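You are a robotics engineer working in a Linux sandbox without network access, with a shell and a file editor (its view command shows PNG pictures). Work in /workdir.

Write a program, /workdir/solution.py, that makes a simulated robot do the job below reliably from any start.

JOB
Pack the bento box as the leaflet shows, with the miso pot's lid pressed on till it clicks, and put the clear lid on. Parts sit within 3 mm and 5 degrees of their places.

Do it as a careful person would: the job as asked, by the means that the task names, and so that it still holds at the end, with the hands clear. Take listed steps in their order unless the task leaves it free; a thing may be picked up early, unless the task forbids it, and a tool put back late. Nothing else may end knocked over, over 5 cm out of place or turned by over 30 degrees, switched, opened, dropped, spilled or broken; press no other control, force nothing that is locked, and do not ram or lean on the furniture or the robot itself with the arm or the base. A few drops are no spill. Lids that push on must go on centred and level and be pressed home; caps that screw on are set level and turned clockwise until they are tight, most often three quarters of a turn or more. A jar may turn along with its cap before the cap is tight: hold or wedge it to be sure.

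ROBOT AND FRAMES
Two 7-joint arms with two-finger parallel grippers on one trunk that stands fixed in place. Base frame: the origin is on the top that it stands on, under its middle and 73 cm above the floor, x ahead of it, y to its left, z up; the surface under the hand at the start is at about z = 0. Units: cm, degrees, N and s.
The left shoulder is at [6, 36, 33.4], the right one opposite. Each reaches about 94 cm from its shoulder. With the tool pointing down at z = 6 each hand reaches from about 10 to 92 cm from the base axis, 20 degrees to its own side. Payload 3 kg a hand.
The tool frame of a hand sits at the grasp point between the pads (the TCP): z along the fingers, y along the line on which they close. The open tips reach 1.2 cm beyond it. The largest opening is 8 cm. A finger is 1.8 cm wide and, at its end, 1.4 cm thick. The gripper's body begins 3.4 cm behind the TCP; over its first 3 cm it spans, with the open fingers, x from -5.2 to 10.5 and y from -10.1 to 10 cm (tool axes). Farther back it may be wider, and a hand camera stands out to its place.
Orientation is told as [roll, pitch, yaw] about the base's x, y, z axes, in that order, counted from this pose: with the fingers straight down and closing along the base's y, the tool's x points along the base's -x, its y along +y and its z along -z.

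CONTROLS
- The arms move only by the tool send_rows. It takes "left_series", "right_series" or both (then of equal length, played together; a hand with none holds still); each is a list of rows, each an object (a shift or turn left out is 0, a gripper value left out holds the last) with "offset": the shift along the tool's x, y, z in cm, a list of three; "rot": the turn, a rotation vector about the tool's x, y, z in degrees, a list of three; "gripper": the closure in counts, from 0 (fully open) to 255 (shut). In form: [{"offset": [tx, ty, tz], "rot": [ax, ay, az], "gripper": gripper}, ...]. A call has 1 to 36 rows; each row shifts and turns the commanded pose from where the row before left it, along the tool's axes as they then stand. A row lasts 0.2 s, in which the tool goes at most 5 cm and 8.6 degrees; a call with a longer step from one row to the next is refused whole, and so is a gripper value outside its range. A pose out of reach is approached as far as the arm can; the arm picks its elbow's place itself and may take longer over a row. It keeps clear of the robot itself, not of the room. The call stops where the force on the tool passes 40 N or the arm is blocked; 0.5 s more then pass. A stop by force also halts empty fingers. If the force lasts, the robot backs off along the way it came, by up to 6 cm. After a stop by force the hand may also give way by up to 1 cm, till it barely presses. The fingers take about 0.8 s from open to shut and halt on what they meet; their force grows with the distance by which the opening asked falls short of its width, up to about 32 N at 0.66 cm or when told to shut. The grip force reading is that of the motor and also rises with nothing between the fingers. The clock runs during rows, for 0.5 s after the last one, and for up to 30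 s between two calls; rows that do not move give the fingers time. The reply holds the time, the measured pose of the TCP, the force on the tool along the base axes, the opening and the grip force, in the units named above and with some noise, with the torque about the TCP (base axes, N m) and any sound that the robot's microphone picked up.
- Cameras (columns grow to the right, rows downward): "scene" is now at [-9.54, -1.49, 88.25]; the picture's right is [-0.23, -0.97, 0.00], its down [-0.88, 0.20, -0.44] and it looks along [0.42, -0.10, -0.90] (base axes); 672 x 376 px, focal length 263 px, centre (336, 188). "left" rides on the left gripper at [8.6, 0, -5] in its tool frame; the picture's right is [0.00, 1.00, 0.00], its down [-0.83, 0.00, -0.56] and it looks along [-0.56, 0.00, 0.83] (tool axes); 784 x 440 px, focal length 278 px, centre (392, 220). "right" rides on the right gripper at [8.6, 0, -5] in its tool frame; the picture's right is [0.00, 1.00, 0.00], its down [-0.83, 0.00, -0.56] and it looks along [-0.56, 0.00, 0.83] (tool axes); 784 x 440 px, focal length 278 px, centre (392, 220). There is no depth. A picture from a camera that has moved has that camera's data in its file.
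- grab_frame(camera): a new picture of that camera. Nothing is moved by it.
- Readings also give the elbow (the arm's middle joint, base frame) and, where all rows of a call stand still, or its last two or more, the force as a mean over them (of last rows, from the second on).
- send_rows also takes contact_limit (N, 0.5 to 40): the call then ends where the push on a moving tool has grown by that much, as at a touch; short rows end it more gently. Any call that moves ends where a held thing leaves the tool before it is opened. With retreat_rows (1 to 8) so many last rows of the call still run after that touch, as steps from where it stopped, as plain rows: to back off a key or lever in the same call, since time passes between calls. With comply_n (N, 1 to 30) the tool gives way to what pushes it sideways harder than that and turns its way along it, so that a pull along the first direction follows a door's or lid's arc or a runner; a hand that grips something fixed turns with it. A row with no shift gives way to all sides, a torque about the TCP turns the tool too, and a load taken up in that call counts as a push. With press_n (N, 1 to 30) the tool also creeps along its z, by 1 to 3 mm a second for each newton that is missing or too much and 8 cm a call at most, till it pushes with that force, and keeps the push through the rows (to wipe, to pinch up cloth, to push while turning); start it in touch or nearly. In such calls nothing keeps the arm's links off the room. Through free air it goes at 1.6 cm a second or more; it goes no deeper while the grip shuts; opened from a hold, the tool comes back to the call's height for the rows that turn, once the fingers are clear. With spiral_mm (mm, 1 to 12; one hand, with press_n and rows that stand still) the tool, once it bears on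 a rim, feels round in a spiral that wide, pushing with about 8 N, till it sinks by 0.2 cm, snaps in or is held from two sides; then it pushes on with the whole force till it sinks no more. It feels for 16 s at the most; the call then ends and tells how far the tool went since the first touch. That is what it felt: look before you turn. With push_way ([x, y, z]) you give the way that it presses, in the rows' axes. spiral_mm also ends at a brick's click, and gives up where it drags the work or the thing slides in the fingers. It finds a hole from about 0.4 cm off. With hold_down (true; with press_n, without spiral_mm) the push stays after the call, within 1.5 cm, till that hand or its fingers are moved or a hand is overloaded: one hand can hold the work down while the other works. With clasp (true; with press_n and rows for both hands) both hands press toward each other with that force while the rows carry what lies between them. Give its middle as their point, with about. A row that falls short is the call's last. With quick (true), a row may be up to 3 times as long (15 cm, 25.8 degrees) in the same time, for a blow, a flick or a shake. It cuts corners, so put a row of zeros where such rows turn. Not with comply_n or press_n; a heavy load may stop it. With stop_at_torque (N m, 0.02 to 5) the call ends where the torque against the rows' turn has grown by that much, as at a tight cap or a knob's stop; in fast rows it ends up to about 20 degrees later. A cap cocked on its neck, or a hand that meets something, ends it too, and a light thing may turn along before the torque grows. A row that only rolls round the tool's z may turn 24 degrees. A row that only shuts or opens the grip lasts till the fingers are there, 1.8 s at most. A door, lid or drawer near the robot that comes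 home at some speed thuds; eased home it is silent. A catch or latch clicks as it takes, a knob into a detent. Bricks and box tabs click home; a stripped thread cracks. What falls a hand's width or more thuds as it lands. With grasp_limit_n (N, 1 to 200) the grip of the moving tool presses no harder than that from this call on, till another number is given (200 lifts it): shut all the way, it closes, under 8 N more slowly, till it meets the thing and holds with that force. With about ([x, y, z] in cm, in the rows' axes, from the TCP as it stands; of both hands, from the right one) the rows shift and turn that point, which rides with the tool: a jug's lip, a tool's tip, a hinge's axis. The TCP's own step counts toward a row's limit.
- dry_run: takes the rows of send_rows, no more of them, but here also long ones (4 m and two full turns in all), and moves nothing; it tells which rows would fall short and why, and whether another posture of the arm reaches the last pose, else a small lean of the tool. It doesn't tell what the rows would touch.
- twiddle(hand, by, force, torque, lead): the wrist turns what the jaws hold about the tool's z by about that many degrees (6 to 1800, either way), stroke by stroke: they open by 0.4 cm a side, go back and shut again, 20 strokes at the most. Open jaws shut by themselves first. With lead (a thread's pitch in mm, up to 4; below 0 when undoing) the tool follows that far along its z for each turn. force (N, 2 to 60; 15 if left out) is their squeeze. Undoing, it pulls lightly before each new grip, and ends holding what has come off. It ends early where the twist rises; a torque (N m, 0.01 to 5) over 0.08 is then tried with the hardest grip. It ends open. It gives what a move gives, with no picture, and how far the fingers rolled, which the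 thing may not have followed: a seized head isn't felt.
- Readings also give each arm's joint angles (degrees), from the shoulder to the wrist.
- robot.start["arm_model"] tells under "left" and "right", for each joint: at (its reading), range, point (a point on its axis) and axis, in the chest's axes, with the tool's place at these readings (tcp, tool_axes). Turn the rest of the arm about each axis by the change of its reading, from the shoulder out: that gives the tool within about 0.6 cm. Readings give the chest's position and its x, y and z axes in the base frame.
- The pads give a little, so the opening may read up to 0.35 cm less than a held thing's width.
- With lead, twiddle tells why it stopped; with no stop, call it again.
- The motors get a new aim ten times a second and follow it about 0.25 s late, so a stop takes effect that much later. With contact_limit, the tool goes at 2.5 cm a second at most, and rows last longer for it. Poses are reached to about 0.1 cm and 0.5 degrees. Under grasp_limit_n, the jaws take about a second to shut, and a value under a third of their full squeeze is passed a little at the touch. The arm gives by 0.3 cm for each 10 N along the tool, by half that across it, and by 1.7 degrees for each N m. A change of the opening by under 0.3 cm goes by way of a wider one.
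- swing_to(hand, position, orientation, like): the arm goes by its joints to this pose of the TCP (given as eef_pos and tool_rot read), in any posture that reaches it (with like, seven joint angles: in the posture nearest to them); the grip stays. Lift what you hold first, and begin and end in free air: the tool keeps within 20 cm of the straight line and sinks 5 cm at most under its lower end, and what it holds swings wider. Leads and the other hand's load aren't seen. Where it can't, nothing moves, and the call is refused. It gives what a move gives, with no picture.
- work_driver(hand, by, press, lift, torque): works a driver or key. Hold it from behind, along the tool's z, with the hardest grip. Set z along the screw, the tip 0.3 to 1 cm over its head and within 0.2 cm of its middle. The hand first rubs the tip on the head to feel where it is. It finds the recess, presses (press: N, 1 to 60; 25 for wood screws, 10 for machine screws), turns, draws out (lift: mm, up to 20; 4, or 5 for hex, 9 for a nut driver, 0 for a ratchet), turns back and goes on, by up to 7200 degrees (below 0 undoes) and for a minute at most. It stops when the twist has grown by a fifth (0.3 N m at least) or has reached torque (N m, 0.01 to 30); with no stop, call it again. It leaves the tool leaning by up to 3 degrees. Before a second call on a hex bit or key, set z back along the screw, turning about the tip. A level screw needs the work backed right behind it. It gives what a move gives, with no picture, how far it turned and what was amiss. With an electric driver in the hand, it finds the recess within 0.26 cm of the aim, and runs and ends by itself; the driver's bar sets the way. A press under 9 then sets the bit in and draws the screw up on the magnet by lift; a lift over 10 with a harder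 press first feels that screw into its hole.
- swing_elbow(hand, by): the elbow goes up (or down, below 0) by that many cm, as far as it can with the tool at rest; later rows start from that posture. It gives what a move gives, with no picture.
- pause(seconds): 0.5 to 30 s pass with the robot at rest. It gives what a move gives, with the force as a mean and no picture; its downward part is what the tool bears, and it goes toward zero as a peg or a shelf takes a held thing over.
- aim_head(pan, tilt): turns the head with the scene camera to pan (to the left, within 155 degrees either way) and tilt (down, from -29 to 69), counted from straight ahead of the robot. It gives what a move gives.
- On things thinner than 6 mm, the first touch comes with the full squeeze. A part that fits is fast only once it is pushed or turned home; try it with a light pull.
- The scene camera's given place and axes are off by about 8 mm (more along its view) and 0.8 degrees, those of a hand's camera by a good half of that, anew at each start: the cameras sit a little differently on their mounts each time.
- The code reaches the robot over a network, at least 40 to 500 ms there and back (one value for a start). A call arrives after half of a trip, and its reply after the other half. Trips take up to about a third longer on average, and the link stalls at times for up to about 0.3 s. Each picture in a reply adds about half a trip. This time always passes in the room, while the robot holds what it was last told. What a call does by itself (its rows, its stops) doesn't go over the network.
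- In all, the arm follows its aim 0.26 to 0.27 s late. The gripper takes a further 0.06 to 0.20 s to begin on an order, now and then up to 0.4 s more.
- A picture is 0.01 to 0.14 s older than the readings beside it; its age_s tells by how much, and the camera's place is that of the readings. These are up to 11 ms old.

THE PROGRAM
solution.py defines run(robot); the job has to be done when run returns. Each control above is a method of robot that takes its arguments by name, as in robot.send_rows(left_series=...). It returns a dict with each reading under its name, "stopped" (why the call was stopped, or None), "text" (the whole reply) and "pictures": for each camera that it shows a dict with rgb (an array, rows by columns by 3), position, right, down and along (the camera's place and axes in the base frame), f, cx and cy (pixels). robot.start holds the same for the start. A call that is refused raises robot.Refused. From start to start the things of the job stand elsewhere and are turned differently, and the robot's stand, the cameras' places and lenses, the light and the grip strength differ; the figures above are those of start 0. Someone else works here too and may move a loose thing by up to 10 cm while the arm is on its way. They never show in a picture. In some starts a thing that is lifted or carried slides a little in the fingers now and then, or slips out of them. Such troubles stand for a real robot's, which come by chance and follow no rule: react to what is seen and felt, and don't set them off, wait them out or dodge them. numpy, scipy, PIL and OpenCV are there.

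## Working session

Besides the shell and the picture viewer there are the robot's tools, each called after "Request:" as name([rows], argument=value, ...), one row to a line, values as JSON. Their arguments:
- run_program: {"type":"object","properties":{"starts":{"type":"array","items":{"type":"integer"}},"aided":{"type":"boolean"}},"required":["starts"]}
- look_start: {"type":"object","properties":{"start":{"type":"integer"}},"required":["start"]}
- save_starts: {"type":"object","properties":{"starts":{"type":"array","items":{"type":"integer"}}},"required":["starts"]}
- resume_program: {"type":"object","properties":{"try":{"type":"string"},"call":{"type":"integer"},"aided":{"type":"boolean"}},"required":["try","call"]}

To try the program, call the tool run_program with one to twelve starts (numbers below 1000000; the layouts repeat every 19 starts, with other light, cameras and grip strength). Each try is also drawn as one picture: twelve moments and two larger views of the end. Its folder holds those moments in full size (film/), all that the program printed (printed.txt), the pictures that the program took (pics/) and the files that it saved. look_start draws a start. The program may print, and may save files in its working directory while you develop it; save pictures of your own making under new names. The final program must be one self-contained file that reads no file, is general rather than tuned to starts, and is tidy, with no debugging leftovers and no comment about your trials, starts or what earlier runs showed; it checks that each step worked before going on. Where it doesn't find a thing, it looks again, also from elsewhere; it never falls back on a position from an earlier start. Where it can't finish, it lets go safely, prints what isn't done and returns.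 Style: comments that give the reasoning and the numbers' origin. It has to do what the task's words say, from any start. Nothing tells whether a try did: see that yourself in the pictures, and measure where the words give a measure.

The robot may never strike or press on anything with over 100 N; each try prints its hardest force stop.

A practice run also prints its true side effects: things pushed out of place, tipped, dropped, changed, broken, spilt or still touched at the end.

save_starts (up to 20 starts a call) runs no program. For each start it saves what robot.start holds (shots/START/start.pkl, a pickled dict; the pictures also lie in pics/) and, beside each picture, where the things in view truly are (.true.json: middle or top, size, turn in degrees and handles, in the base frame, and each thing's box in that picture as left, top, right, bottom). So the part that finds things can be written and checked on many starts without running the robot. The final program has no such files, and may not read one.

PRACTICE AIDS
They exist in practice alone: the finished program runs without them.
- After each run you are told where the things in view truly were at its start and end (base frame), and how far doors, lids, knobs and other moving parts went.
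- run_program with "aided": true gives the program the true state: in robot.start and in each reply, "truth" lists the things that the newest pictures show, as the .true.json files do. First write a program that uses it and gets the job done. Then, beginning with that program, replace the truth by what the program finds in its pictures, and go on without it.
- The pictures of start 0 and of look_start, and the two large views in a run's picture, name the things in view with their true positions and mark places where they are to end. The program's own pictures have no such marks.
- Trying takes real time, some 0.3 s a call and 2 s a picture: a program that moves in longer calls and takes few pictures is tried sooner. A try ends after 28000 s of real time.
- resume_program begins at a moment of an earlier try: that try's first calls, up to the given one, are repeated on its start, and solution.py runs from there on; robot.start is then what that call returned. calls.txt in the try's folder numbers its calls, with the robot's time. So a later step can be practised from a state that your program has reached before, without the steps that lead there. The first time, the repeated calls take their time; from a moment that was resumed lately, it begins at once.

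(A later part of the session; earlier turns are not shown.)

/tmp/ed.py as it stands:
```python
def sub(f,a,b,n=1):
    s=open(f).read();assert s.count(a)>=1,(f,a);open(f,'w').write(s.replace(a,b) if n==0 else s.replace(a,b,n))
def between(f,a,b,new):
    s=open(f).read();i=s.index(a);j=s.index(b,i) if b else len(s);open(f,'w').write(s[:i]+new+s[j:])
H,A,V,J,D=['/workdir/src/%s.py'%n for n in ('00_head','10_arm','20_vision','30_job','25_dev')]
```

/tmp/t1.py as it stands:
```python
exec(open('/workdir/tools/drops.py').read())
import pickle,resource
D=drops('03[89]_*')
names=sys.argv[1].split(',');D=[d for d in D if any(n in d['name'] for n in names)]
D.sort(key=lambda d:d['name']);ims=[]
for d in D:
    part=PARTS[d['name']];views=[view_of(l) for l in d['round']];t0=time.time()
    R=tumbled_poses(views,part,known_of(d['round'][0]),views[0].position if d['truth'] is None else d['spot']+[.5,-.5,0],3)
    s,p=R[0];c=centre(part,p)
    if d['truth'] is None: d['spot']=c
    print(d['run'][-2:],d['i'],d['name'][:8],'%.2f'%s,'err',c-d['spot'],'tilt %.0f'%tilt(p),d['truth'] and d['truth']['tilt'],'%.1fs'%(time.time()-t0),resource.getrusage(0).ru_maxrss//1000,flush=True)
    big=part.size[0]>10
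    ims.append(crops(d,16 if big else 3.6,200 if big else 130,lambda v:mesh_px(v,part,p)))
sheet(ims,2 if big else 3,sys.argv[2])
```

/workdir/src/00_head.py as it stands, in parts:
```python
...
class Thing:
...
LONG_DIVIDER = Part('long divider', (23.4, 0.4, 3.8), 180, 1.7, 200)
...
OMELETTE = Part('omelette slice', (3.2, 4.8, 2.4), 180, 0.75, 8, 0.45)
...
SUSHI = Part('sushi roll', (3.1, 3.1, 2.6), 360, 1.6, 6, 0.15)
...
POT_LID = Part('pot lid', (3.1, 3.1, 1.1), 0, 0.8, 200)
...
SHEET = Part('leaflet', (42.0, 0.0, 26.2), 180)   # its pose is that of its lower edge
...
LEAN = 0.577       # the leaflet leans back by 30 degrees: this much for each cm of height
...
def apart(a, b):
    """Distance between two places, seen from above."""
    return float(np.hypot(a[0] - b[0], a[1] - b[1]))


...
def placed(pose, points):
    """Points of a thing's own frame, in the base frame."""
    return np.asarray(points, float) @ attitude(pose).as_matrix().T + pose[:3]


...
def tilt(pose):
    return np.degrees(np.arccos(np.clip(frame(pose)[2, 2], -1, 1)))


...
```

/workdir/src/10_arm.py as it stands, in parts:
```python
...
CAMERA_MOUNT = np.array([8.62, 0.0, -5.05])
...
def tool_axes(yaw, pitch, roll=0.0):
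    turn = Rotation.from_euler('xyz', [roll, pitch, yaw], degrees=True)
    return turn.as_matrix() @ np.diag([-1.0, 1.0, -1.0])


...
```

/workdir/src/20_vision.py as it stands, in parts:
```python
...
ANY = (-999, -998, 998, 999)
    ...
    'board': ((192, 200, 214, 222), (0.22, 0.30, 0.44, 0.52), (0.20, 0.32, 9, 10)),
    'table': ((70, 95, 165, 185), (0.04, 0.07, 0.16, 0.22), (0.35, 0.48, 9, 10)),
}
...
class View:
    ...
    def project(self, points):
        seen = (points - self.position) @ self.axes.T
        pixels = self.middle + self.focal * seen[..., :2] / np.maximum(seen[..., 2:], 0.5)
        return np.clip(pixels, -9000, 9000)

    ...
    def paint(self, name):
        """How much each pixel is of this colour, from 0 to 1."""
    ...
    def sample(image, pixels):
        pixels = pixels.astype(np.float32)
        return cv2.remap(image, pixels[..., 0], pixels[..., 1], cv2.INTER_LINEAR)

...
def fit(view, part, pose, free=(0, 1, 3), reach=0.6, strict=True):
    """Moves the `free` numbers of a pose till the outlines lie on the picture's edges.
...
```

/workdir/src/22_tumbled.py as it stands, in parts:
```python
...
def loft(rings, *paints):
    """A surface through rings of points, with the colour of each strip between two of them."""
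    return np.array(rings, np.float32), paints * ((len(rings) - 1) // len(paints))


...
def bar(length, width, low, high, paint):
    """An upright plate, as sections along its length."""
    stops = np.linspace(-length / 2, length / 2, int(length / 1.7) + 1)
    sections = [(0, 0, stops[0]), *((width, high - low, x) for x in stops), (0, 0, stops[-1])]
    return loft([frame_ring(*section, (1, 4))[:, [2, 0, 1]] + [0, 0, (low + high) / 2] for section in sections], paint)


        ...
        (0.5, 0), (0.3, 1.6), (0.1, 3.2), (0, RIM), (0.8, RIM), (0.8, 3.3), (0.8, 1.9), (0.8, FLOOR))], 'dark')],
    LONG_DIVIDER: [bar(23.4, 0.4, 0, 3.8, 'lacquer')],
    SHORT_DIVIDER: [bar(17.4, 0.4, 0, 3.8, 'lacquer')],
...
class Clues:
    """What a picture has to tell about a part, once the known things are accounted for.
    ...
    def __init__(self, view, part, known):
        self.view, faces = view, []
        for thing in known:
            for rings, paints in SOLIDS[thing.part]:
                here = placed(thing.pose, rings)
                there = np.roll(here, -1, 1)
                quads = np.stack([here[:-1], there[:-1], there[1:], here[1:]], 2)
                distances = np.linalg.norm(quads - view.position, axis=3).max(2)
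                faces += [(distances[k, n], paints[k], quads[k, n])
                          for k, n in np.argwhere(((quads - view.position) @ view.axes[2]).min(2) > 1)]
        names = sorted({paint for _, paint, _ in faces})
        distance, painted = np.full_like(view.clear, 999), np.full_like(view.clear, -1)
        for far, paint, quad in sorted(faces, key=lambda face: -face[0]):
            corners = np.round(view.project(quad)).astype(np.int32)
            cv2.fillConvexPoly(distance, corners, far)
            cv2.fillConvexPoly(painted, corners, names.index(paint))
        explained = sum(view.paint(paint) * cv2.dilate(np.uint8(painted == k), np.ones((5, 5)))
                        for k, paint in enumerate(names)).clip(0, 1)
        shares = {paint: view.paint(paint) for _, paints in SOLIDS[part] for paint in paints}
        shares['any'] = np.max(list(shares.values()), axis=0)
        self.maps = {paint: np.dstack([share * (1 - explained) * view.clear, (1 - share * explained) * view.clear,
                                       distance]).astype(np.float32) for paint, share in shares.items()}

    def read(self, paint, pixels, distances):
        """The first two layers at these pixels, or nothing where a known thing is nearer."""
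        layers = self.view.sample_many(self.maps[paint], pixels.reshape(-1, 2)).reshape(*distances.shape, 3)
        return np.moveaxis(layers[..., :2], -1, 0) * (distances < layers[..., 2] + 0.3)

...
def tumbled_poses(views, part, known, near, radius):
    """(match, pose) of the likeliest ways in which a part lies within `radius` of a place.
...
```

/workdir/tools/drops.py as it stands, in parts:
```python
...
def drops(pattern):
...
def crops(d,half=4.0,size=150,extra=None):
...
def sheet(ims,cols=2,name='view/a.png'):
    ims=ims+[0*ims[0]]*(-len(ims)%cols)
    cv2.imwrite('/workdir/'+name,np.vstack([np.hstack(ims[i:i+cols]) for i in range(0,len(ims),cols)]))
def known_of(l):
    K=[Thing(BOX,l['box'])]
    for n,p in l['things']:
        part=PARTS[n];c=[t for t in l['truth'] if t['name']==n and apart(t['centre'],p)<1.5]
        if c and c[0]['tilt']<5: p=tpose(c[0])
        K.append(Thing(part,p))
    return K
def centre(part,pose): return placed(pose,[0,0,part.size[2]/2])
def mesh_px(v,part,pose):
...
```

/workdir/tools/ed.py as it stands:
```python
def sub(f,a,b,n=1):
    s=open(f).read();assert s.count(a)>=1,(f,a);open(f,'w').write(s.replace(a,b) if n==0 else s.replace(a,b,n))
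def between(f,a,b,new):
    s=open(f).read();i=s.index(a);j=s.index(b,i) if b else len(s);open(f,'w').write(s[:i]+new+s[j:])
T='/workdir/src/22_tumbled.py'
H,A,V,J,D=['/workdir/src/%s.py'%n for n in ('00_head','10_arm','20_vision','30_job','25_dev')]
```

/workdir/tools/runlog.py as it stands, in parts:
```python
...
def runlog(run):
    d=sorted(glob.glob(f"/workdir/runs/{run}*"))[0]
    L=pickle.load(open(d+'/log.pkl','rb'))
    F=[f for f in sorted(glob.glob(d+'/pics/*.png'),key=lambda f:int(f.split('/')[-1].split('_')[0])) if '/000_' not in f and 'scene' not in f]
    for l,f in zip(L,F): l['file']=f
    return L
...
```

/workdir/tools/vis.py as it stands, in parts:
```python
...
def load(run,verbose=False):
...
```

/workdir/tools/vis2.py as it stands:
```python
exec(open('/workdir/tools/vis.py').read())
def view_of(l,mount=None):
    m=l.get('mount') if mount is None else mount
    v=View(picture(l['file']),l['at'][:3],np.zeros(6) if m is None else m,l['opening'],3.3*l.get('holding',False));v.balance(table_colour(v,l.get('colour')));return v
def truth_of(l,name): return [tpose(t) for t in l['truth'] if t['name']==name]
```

View /workdir/view/a.png

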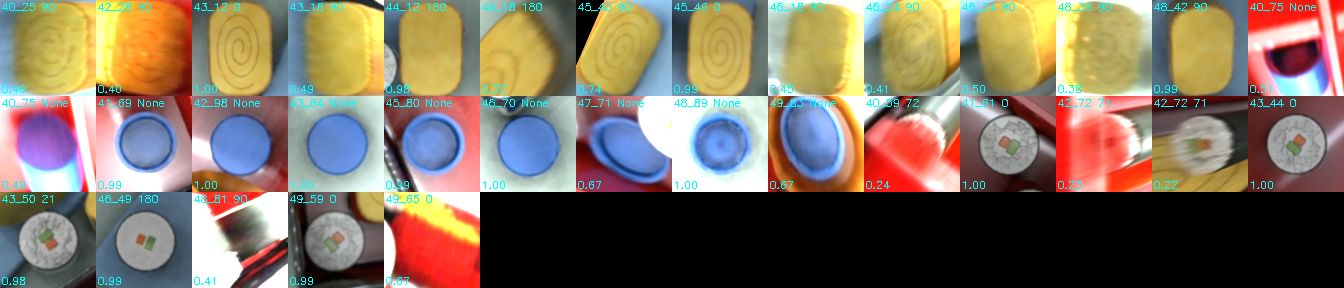

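```bash
cd /workdir; cat > /tmp/t4.py <<'E'
exec(open('/workdir/tools/drops.py').read())
import pickle
def rough(v,part,p,z):
    g=np.arange(-1.4,1.41,0.04);X,Y=np.meshgrid(g,g);r=np.hypot(X,Y)
    lo,hi={SUSHI:(0.8,1.2),OMELETTE:(0,1.1),POT_LID:(0.7,1.3)}[part]
    im=np.log(v.sample(v.rgb,v.project(placed(p,np.stack([X,Y,0*X+z],-1)))).sum(2))
    out=[]
    for k in (5,7,11):
        bh=cv2.morphologyEx(im,cv2.MORPH_BLACKHAT,cv2.getStructuringElement(cv2.MORPH_ELLIPSE,(k,k)))
        out.append(np.percentile(bh[(r>=lo)&(r<=hi)],90))
    return np.array(out)*100
D=pickle.load(open('/tmp/faces.pkl','rb'))
for d in D:
    part=PARTS[d['name']];p=d['pose'];views=[view_of(l) for l in d['round']]
    if 45<tilt(p)<135: continue
    z=part.size[2] if tilt(p)<90 else 0
    print(d['name'][:6],d['run'][-2:],d['i'],d['truth'] and d['truth']['tilt'],'%.2f'%d['score'],*[rough(v,part,p,z).round(1) for v in views])
R={}
for run in sorted(glob.glob('runs/035_*'))+sorted(glob.glob('runs/034_*')):
    try: L=runlog(os.path.basename(run))
    except Exception: continue
    n={}
    for l in L:
        if l['tag']!='inspect' or not l['truth']: continue
        cam=l['at'][:3]+tool_axes(*l['at'][3:])@CAMERA_MOUNT
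        for name,pose in l['things']:
            if name in('sushi roll','omelette slice','pot lid') and apart(pose,cam)<1 and n.get(name,0)<2 and covers0(l,pose) if 0 else name in('sushi roll','omelette slice','pot lid') and apart(pose,cam)<1 and n.get(name,0)<2:
                n[name]=n.get(name,0)+1;v=view_of(l);part=PARTS[name];p,a=fit(v,part,pose,(0,1,3) if part.period==180 else (0,1))
                R.setdefault(name,[]).append(rough(v,part,p,part.size[2]))
for k,v in R.items(): print(k,len(v),np.percentile(v,[0,10,50,90,100],axis=0).T.round(1).tolist())
E
python3 /tmp/t4.py
```

```text
omelet 43 12 0 0.89 [11.2 12.6 13.4] [10.8 12.  12.7] [ 7.1  9.2 10.2] [10.3 11.5 12.5]
omelet 44 12 180 0.88 [0.5 0.7 1.5] [0.5 0.9 2. ] [0.4 0.7 1.8] [0.4 0.7 1.6]
omelet 45 46 0 0.85 [5.7 7.4 8.5] [5.5 7.3 8.4] [2.6 4.1 5.5] [5.1 6.6 7.8]
omelet 48 42 90 0.79 [0.4 0.8 1.8] [1.3 2.6 8.8] [0.4 0.7 1.6] [0.7 1.1 2.3]
pot li 41 69 None 0.64 [20.3 26.5 32.8] [10.  30.8 89.2] [14.3 33.7 75.8] [10.9 28.3 94.3]
pot li 42 98 None 0.68 [0.5 0.6 0.9] [0.4 0.6 1.2] [0.4 0.6 0.9] [0.4 0.6 1. ]
pot li 43 64 None 0.83 [0.3 0.4 0.6] [0.3 0.4 0.7] [0.4 0.5 0.8] [0.3 0.5 0.7]
pot li 45 80 None 0.68 [11.5 18.5 28.3] [ 4.2 11.2 40.3] [ 3.6  6.9 20.4] [12.8 29.5 57.9]
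pot li 46 70 None 0.86 [0.6 1.  1.9] [0.6 0.8 1.2] [ 2.3  4.3 15.9] [0.5 0.6 1. ]
pot li 48 89 None 0.80 [ 6.3  8.5 15.6] [ 9.1 24.9 62. ] [ 8.5 19.3 48. ] [ 7.2 13.1 26.7]
sushi  41 61 0 0.83 [ 8.7 11.7 14.8] [ 7.6  9.4 11.6] [ 6.1  9.  11.9] [ 9.6 12.  14.4]
sushi  43 44 0 0.82 [ 8.4 10.8 13. ] [ 6.2  8.1 10.1] [ 6.2  8.6 11.1] [13.4 16.8 20.5]
sushi  43 50 21 0.76 [ 9.5 11.9 14.4] [ 8.7 11.9 15.5] [ 8.6 12.2 17.8] [11.3 14.6 19.3]
sushi  46 49 180 0.87 [1.6 2.3 3.2] [1.9 2.5 3.6] [0.8 1.4 2.6] [1.5 2.1 3. ]
sushi  49 59 0 0.83 [4.4 6.1 9.4] [4.1 6.3 8.9] [1.8 2.9 4.2] [4.9 6.9 9. ]
omelette slice 22 [[5.1, 6.0, 8.6, 12.9, 14.2], [7.0, 8.0, 9.9, 14.1, 15.1], [8.1, 9.2, 10.9, 14.7, 16.0]]
sushi roll 22 [[4.7, 4.9, 6.7, 10.4, 11.4], [6.9, 7.2, 9.3, 12.9, 14.7], [9.5, 10.5, 12.2, 15.3, 18.2]]
pot lid 20 [[0.2, 0.2, 0.3, 0.4, 0.4], [0.3, 0.3, 0.5, 0.6, 0.6], [0.4, 0.4, 0.7, 1.0, 1.0]]
```

```bash
cd /workdir; python3 /tmp/t1.py divider view/a.png; grep -h -i rack runs/035_start*/*.txt | head -3; ls runs/035_start2* | head -20
```

```text
43 72 long div 0.74 err [-0.04 -2.28  0.44] tilt 168 13 4.1s 377
44 61 long div 0.82 err [-0.02  0.06 -0.1 ] tilt 87 91 4.0s 381
45 88 long div 0.68 err [ 0.2  -2.35  0.61] tilt 12 14 3.9s 390
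46 77 long div 0.62 err [-17.74  11.48  -1.73] tilt 109 4 4.0s 390
48 96 long div 0.61 err [-0.87  7.94 -1.44] tilt 169 15 4.1s 390
43 79 short di 0.83 err [-0.    0.08 -0.07] tilt 92 90 3.4s 390
44 68 short di 0.83 err [-7.22  2.94  1.12] tilt 85 90 3.4s 390
45 95 short di 0.93 err [-0.06 -0.   -0.07] tilt 129 127 3.4s 390
46 84 short di 0.72 err [ 0.04 -0.07 -0.11] tilt 178 0 3.4s 390
48 103 short di 0.69 err [-0.05 -0.02 -0.14] tilt 90 88 3.5s 391
runs/035_start24:
calls.txt
film
film.png
log.pkl
notes.txt
pics
printed.txt
solution.py
trace.txt

runs/035_start26:
calls.txt
film
film.png
log.pkl
notes.txt
pics
printed.txt
solution.py
```

View /workdir/view/a.png

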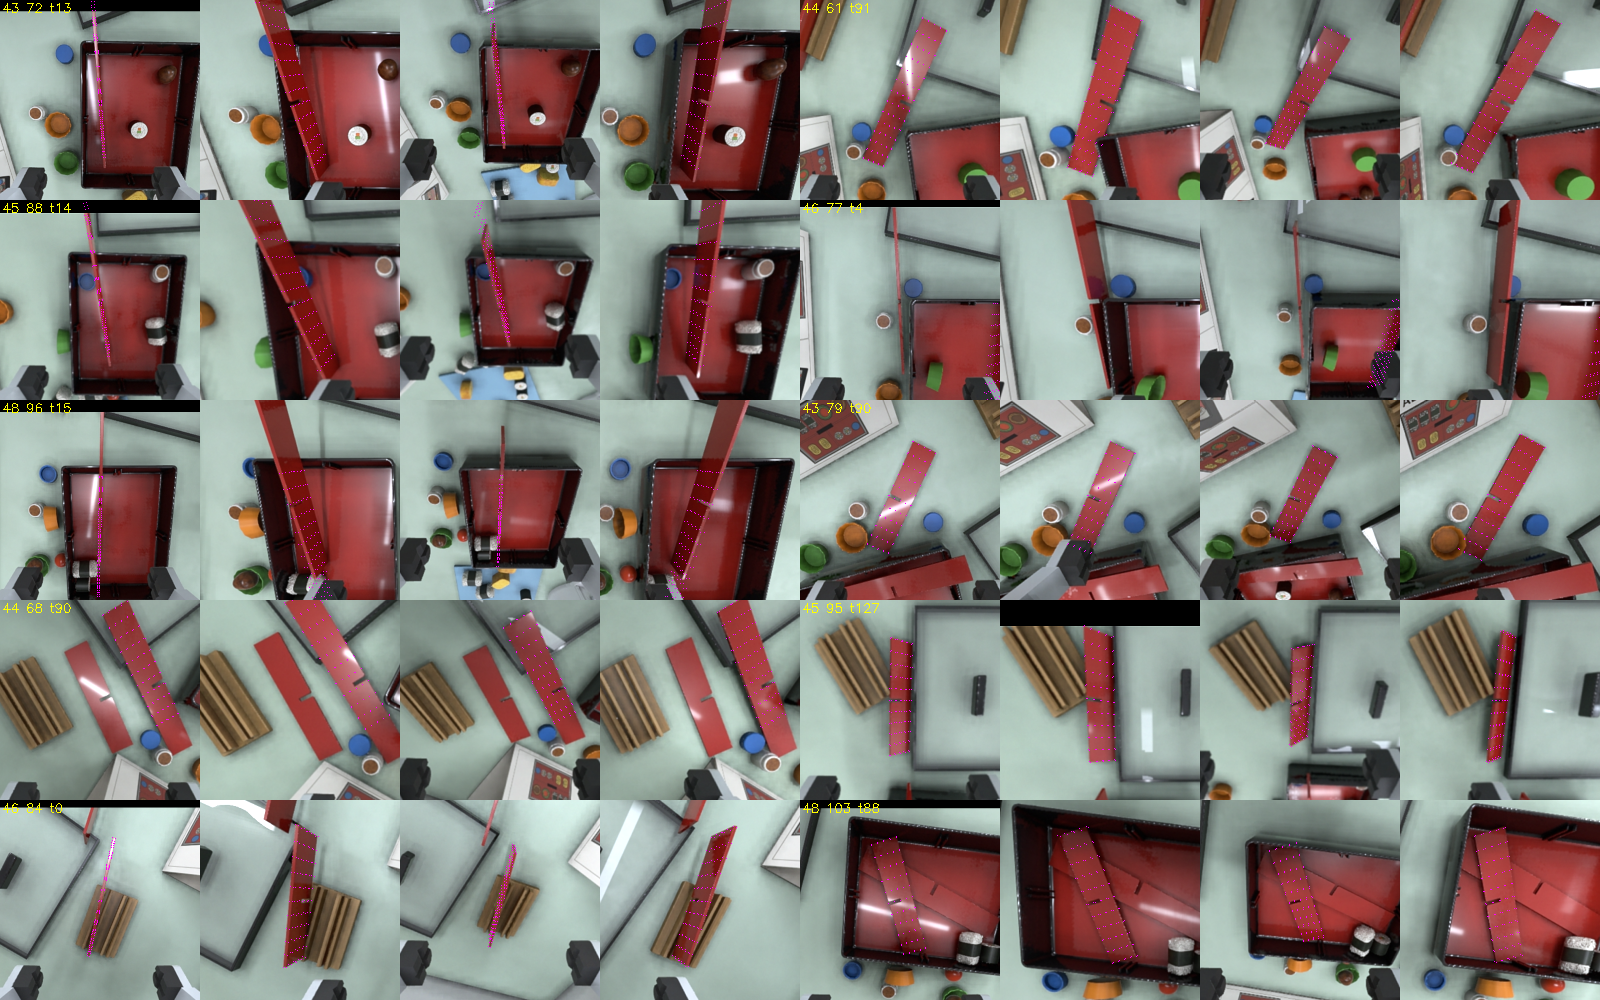

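View /workdir/start0/pics/000_right.png

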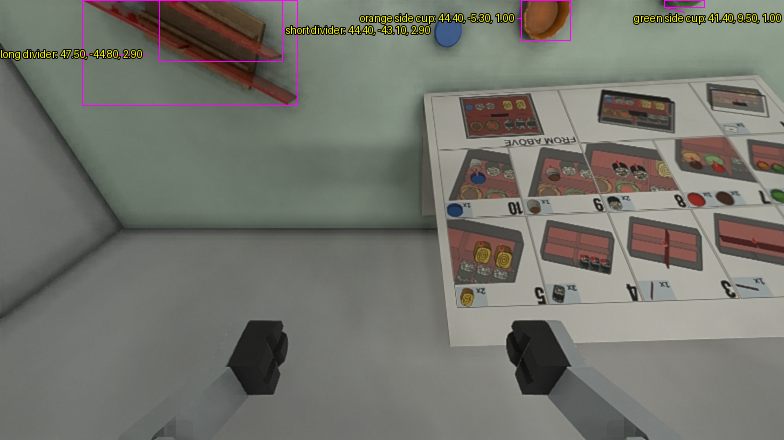

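```bash
cd /workdir; python3 - <<'E'
exec(open('/workdir/tools/ed.py').read())
sub(T,'''        shares['any'] = np.max(list(shares.values()), axis=0)
        self.maps = {paint: np.dstack([share * (1 - explained) * view.clear, (1 - share * explained) * view.clear,
                                       distance]).astype(np.float32) for paint, share in shares.items()}
''','''        shares['any'] = np.max(list(shares.values()), axis=0)
        self.maps = {paint: np.dstack([share * (1 - explained) * view.clear, (1 - share * explained) * view.clear,
                                       distance]).astype(np.float32) for paint, share in shares.items()}
        # Nor does an edge tell anything where a known thing has one.
        self.maps['any'][cv2.morphologyEx(painted, cv2.MORPH_GRADIENT, np.ones((5, 5))) > 0, :2] = 0
''')
E
sed -i 's/^sheet(/if len(sys.argv)>2: sheet(/' /tmp/t1.py; python3 /tmp/t1.py divider,sushi,pot,meat,bento | cut -c1-75
```

```text
40 82 bento li 0.61 err [-0.06 -0.06 -0.09] tilt 14 14 6.0s 377
41 76 bento li 0.58 err [-0.01  0.07 -0.18] tilt 15 16 6.3s 383
43 86 bento li 0.53 err [-0.    0.01 -0.2 ] tilt 12 12 6.1s 383
44 81 bento li 0.55 err [ 0.02  0.05 -0.14] tilt 0 0 5.9s 383
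45 102 bento li 0.50 err [0.14 0.15 0.28] tilt 3 4 6.0s 383
46 91 bento li 0.46 err [ 0.04 -0.1  -0.27] tilt 10 11 5.6s 383
47 78 bento li 0.68 err [-0.08 -0.02 -0.17] tilt 2 2 5.7s 388
48 110 bento li 0.54 err [-0.01  0.06 -0.15] tilt 4 4 5.9s 388
49 90 bento li 0.63 err [-0.08  0.06 -0.18] tilt 5 5 5.9s 388
43 72 long div 0.74 err [ 0.18  2.26 -0.56] tilt 12 13 4.5s 392
44 61 long div 0.82 err [-0.01  0.06 -0.11] tilt 87 91 4.5s 392
45 88 long div 0.67 err [-0.41  4.77 -0.93] tilt 168 14 4.5s 392
46 77 long div 0.51 err [-17.21  11.68  -1.22] tilt 72 4 4.3s 394
48 96 long div 0.75 err [-0.08  0.73 -0.2 ] tilt 166 15 4.3s 396
40 45 meatball 0.68 err [ 0.09 -0.13 -0.08] tilt 94 96 2.4s 396
41 46 meatball 0.51 err [ 0.15  0.01 -0.02] tilt 81 46 2.4s 396
42 58 meatball 0.67 err [-0.04  0.08 -0.04] tilt 100 65 2.3s 396
43 36 meatball 0.44 err [ 0.05  0.45 -0.4 ] tilt 95 97 2.3s 396
44 32 meatball 0.39 err [-0.03  0.2  -0.22] tilt 85 96 2.3s 396
46 42 meatball 0.61 err [-0.01  0.06 -0.12] tilt 102 0 2.3s 396
47 43 meatball 0.76 err [-0.1   0.03 -0.05] tilt 56 42 2.3s 399
48 62 meatball 0.77 err [-0.13 -0.09  0.16] tilt 82 66 2.2s 399
49 45 meatball 0.47 err [ 0.08  0.14 -0.03] tilt 42 57 2.2s 399
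42 92 miso pot 0.85 err [0.01 0.09 0.15] tilt 6 0 2.3s 411
44 53 miso pot 0.69 err [-0.03 -0.04  0.01] tilt 1 0 2.4s 422
45 74 miso pot 0.78 err [0.04 0.05 0.07] tilt 3 0 2.5s 422
46 64 miso pot 0.83 err [-0.06  0.03  0.1 ] tilt 2 0 2.4s 422
47 65 miso pot 0.81 err [ 0.15 -0.16  0.17] tilt 24 0 2.5s 422
49 77 miso pot 0.81 err [ 0.07 -0.14 -0.05] tilt 85 90 2.4s 424
40 75 pot lid 0.60 err [0. 0. 0.] tilt 88 None 2.4s 424
41 69 pot lid 0.65 err [0. 0. 0.] tilt 7 None 2.3s 424
42 98 pot lid 0.70 err [0. 0. 0.] tilt 26 None 2.2s 424
43 64 pot lid 0.83 err [0. 0. 0.] tilt 2 None 2.1s 424
45 80 pot lid 0.69 err [0. 0. 0.] tilt 42 None 2.2s 424
46 70 pot lid 0.86 err [0. 0. 0.] tilt 179 None 2.3s 424
47 71 pot lid 0.52 err [0. 0. 0.] tilt 134 None 2.3s 424
48 89 pot lid 0.81 err [0. 0. 0.] tilt 177 None 2.3s 424
49 83 pot lid 0.60 err [0. 0. 0.] tilt 49 None 2.4s 424
43 79 short di 0.72 err [-0.89  1.13  0.05] tilt 84 90 3.8s 424
44 68 short di 0.83 err [-4.35  8.11  0.62] tilt 94 90 3.6s 424
45 95 short di 0.94 err [-0.06 -0.   -0.08] tilt 51 127 3.8s 424
46 84 short di 0.72 err [ 0.04 -0.05 -0.11] tilt 178 0 3.6s 424
48 103 short di 0.68 err [-0.05 -0.1  -0.13] tilt 94 88 3.8s 424
40 59 sushi ro 0.86 err [-0.07 -0.07 -0.03] tilt 107 72 2.5s 432
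41 61 sushi ro 0.83 err [-0.06 -0.03  0.02] tilt 3 0 2.4s 432
42 72 sushi ro 0.83 err [-0.03 -0.06  0.06] tilt 107 71 2.3s 432
43 44 sushi ro 0.82 err [ 0.01  0.03 -0.01] tilt 1 0 2.4s 432
43 50 sushi ro 0.77 err [ 0.2  -0.05  0.11] tilt 155 21 2.5s 433
46 49 sushi ro 0.87 err [ 0.   -0.01  0.02] tilt 3 180 2.2s 447
48 81 sushi ro 0.73 err [ 0.19 -0.21  0.95] tilt 95 90 2.3s 447
49 59 sushi ro 0.83 err [ 0.06  0.02 -0.02] tilt 176 0 2.4s 447
49 65 sushi ro 0.87 err [ 3.71  3.71 -0.28] tilt 92 0 2.5s 447
```

```bash
cd /workdir; grep -h "^leaflet" runs/03[89]_*/notes.txt | head -3; python3 - <<'E'
exec(open('/workdir/tools/ed.py').read())
sub(T,'''    LONG_DIVIDER: [bar(23.4''','''    SHEET: [loft([[[x, LEAN * z, z] for x in np.linspace(-21, 21, 9)] for z in np.linspace(0, 26.2, 9)], 'print')],
    LONG_DIVIDER: [bar(23.4''')
sub(V,'''    'table': ((70''','''    'print': (ANY, ANY, ANY),
    'table': ((70''')
E
cat >> tools/drops.py <<'E'
import re
def known_all(run,l):
    m=[x for x in open('/workdir/runs/'+run+'/notes.txt') if x.startswith('leaflet')][-1]
    return known_of(l)+[Thing(SHEET,np.array(re.search(r'\[(.*?)\]',m)[1].split(),float))]
E
cat > /tmp/t5.py <<'E'
exec(open('/workdir/tools/drops.py').read())
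D=drops('03[89]_*');D.sort(key=lambda d:d['name']);ok={}
for d in D:
    part=PARTS[d['name']];v=view_of(d['search']);t0=time.time()
    R=tumbled_poses([v],part,known_all(d['run'],d['search']),v.position,18)
    s,p=R[0];c=centre(part,p);e=apart(c,d['spot'])
    if e>(3 if part.size[0]>10 else 1.5): print(d['run'][-2:],d['i'],d['name'][:8],'%.2f'%s,'at',c,'true',d['spot'],'cam',v.position,flush=True)
    else: ok.setdefault(d['name'],[]).append(round(s,2))
for k,v in ok.items(): print(k,[float(x) for x in v])
E
python3 /tmp/t5.py
```

```text
leaflet [ 54.25  -7.55   0.   -90.63] 0.96 1.0362701
leaflet [ 51.72   0.96   0.   -91.84] 0.96 1.0645667
leaflet [ 54.66 -10.17   0.   -91.29] 0.87 1.0606389
43 72 long div 0.80 at [ 32.27 -13.57   3.21] true [31.6 -8.   4.9] cam [27.56 -6.23 27.53]
46 77 long div 0.84 at [22.58 -3.13  4.83] true [ 38.8 -14.8   2.6] cam [ 35.92 -11.14  27.32]
46 42 meatball 0.10 at [34.95 -2.15  1.89] true [29.9 31.3  2.2] cam [31.7   6.83 27.22]
42 92 miso pot 0.71 at [ 26.23 -20.09   2.9 ] true [ 26.4 -22.4   1.8] cam [ 24.56 -23.4   26.68]
47 65 miso pot 0.56 at [25.55 -9.06  3.1 ] true [ 26.  -13.1   1.8] cam [ 23.32 -11.63  28.02]
44 18 omelette 0.96 at [33.18 13.56  1.89] true [25.5 15.2  2. ] cam [27.23  6.84 27.48]
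45 40 omelette 0.98 at [34.32 17.28  3.02] true [43.9 20.2  2.4] cam [30.31 10.38 27.05]
48 42 omelette 0.98 at [28.89 27.49  1.85] true [28.2 20.9  1.6] cam [26.37 18.59 27.16]
48 24 rice rol 0.78 at [32.17 33.12  1.67] true [36.3 26.9  2.3] cam [35.19 22.54 26.91]
43 79 short di 0.86 at [22.22 -1.7   6.79] true [ 42.1 -13.4   0.2] cam [32.19 -9.74 27.52]
44 68 short di 0.81 at [ 41.21 -16.85   1.05] true [ 46.3 -23.7   0.2] cam [ 40.51 -16.94  27.97]
48 103 short di 0.76 at [36.7   3.33  2.73] true [29.6  1.1  1.1] cam [29.64  3.5  27.01]
46 49 sushi ro 0.64 at [ 7.04 -0.18  6.62] true [19.4 18.6  2.1] cam [23.6   7.82 26.93]
49 65 sushi ro 0.93 at [24.92  9.42  2.42] true [21.3  6.   1.8] cam [23.45  3.48 26.23]
bento lid [0.68, 0.73, 0.68, 0.74, 0.67, 0.63, 0.74, 0.66, 0.71]
cherry tomato [0.99, 0.91, 0.94, 0.97, 0.97, 0.99, 1.0, 0.95]
green side cup [0.99, 1.0, 0.99, 0.94, 0.92, 1.0, 0.98, 1.0]
long divider [0.88, 0.79, 0.76]
meatball [0.92, 0.37, 0.56, 0.59, 0.57, 0.94, 0.86, 0.65]
miso pot [0.81, 0.96, 0.98, 0.98]
omelette slice [0.98, 0.99, 0.95, 0.99, 0.98, 0.99, 0.9, 0.96, 0.98]
orange side cup [0.99, 0.98, 0.99, 0.97, 0.96, 0.96, 0.99, 0.96]
pot lid [0.79, 0.3, 0.25, 0.82, 0.41, 0.6, 0.1, 0.64, 0.43]
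rice roll [0.93, 0.83, 0.89, 0.89, 0.77, 0.92, 0.84, 0.93, 0.82, 0.91, 0.83]
short divider [0.97, 0.94]
sushi roll [0.83, 0.77, 0.88, 0.94, 0.72, 0.95, 0.87]
```

```bash
cd /workdir; cat > /tmp/t6.py <<'E'
exec(open('/workdir/tools/drops.py').read())
D=drops('03[89]_*');ims=[]
for d in D:
    k='%s_%d'%(d['run'][-2:],d['i'])
    if k not in sys.argv[1].split(','): continue
    part=PARTS[d['name']];K=known_all(d['run'],d['search']);views=[view_of(l) for l in d['round']]
    s,p=tumbled_poses(views,part,known_all(d['run'],d['round'][0]),views[0].position if d['truth'] is None else d['spot'],3)[0]
    if d['truth'] is None: d['spot']=centre(part,p)
    a=crops(d,4,160,lambda v:mesh_px(v,part,p))
    v=view_of(d['search']);s1,p1=tumbled_poses([v],part,K,v.position,18)[0]
    e=dict(d,round=[d['search']]);b=crops(e,5,160,lambda v:mesh_px(v,part,p1))
    u=v.project(d['spot']);m=Clues(v,part,K).maps['any'];h=int(5*v.focal/np.linalg.norm(v.position-d['spot']));kk=160/(2*h)
    c=cv2.warpAffine(np.uint8(255*np.dstack([m[...,0],m[...,0],m[...,1]]).clip(0,1)),np.array([[kk,0,80-kk*u[0]],[0,kk,80-kk*u[1]]]),(160,160))
    ims.append(np.hstack([a,b,c]));print(k,d['name'],'%.2f %.2f'%(s,s1))
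sheet(ims,1,'view/a.png')
E
python3 /tmp/t6.py 42_92,47_65,48_81,43_36,44_32,40_75,41_69,42_98,47_71,45_80
```

```text
40_75 pot lid 0.60 0.79
41_69 pot lid 0.65 0.30
42_92 miso pot 0.85 0.71
42_98 pot lid 0.70 0.25
43_36 meatball 0.43 0.59
44_32 meatball 0.38 0.57
45_80 pot lid 0.69 0.41
47_65 miso pot 0.81 0.56
47_71 pot lid 0.52 0.10
48_81 sushi roll 0.73 0.95
```

View /workdir/view/a.png

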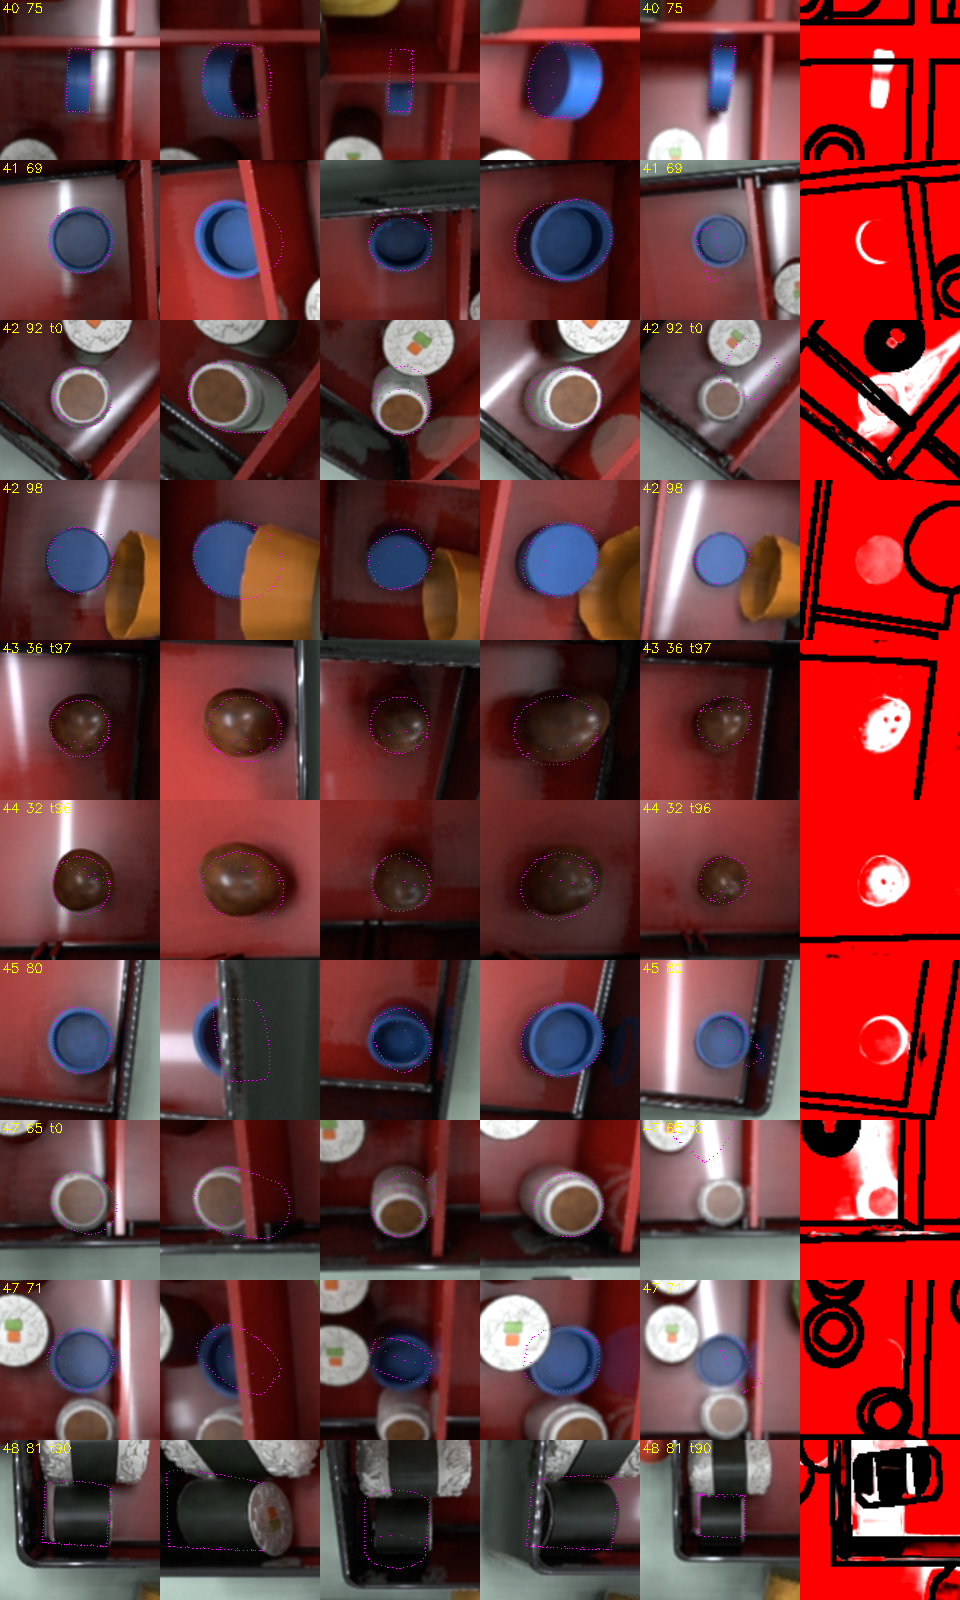

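```bash
cd /workdir; cat > /tmp/t7.py <<'E'
exec(open('/workdir/tools/drops.py').read())
import pickle
D=pickle.load(open('/tmp/faces.pkl','rb'))
for d in D:
    if d['name']!='pot lid': continue
    o=[]
    for l in d['round'][:4]:
        v=view_of(l);c=centre(POT_LID,d['pose']);g=np.mgrid[-.7:.7:.1,-.7:.7:.1].reshape(2,-1).T
        o.append(np.median(v.sample(v.hsv,v.project(c+np.c_[g,0*g[:,0]+.3])[None])[0],0))
    print(d['run'][-2:],*o)
for d in drops('03[89]_*')[::10]:
    v=view_of(d['search']);m=(v.paint('board')>0.5)&(v.clear>0)
    m=cv2.dilate(cv2.erode(np.uint8(m),np.ones((9,9))),np.ones((5,5)))>0
    if m.sum()>500: print('board',np.percentile(v.hsv[m],[1,50,99],axis=0).T.round(2).tolist())
E
python3 /tmp/t7.py | sed 's/0000[0-9]*//g;s/9999[0-9]*//g' | cut -c1-170
```

```text
40 [219.97   0.57   0.63] [215.18   0.67   0.19] [85.9   0.57  0.41] [244.03   0.53   0.42]
41 [221.29   0.37   0.53] [218.67   0.58   0.82] [219.64   0.55   0.34] [217.95   0.65   0.48]
42 [219.59   0.55   0.65] [219.22   0.57   0.7 ] [217.43   0.67   0.55] [218.6    0.62   0.94]
43 [219.55   0.53   0.86] [218.04   0.63   0.87] [216.33   0.68   0.69] [217.63   0.65   0.86]
45 [220.64   0.47   0.63] [129.11   0.11   0.24] [216.85   0.74   0.41] [218.39   0.62   0.64]
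46 [218.6    0.57   0.65] [217.74   0.6    0.64] [211.85   0.43   0.25] [217.59   0.66   0.86]
47 [222.6    0.4    0.63] [3.28 0.58 0.42] [220.43   0.67   0.35] [220.2    0.54   0.69]
48 [219.22   0.56   0.54] [217.39   0.68   0.61] [217.58   0.64   0.52] [218.35   0.6    0.54]
49 [220.04   0.48   0.45] [218.12   0.65   0.39] [217.91   0.71   0.29] [218.63   0.55   0.66]
board [[204.07, 207.02, 208.73], [0.31, 0.35, 0.37], [0.46, 0.81, 1.04]]
board [[203.8, 205.13, 206.64], [0.33, 0.35, 0.36], [0.73, 0.95, 1.06]]
board [[205.34, 206.74, 208.07], [0.34, 0.36, 0.37], [0.85, 0.99, 1.08]]
board [[206.24, 207.81, 209.29], [0.34, 0.36, 0.38], [0.58, 0.98, 1.07]]
board [[204.43, 206.29, 208.35], [0.34, 0.36, 0.37], [0.56, 1.07, 1.2]]
board [[205.19, 207.18, 208.62], [0.33, 0.35, 0.37], [0.59, 0.98, 1.1]]
board [[207.06, 208.72, 210.15], [0.35, 0.36, 0.38], [0.51, 0.99, 1.13]]
board [[204.77, 207.57, 208.85], [0.34, 0.36, 0.38], [0.7, 1.02, 1.09]]
board [[206.31, 207.91, 209.61], [0.32, 0.35, 0.37], [0.49, 0.88, 1.09]]
board [[204.14, 205.72, 207.37], [0.32, 0.34, 0.36], [0.43, 0.85, 1.04]]
```

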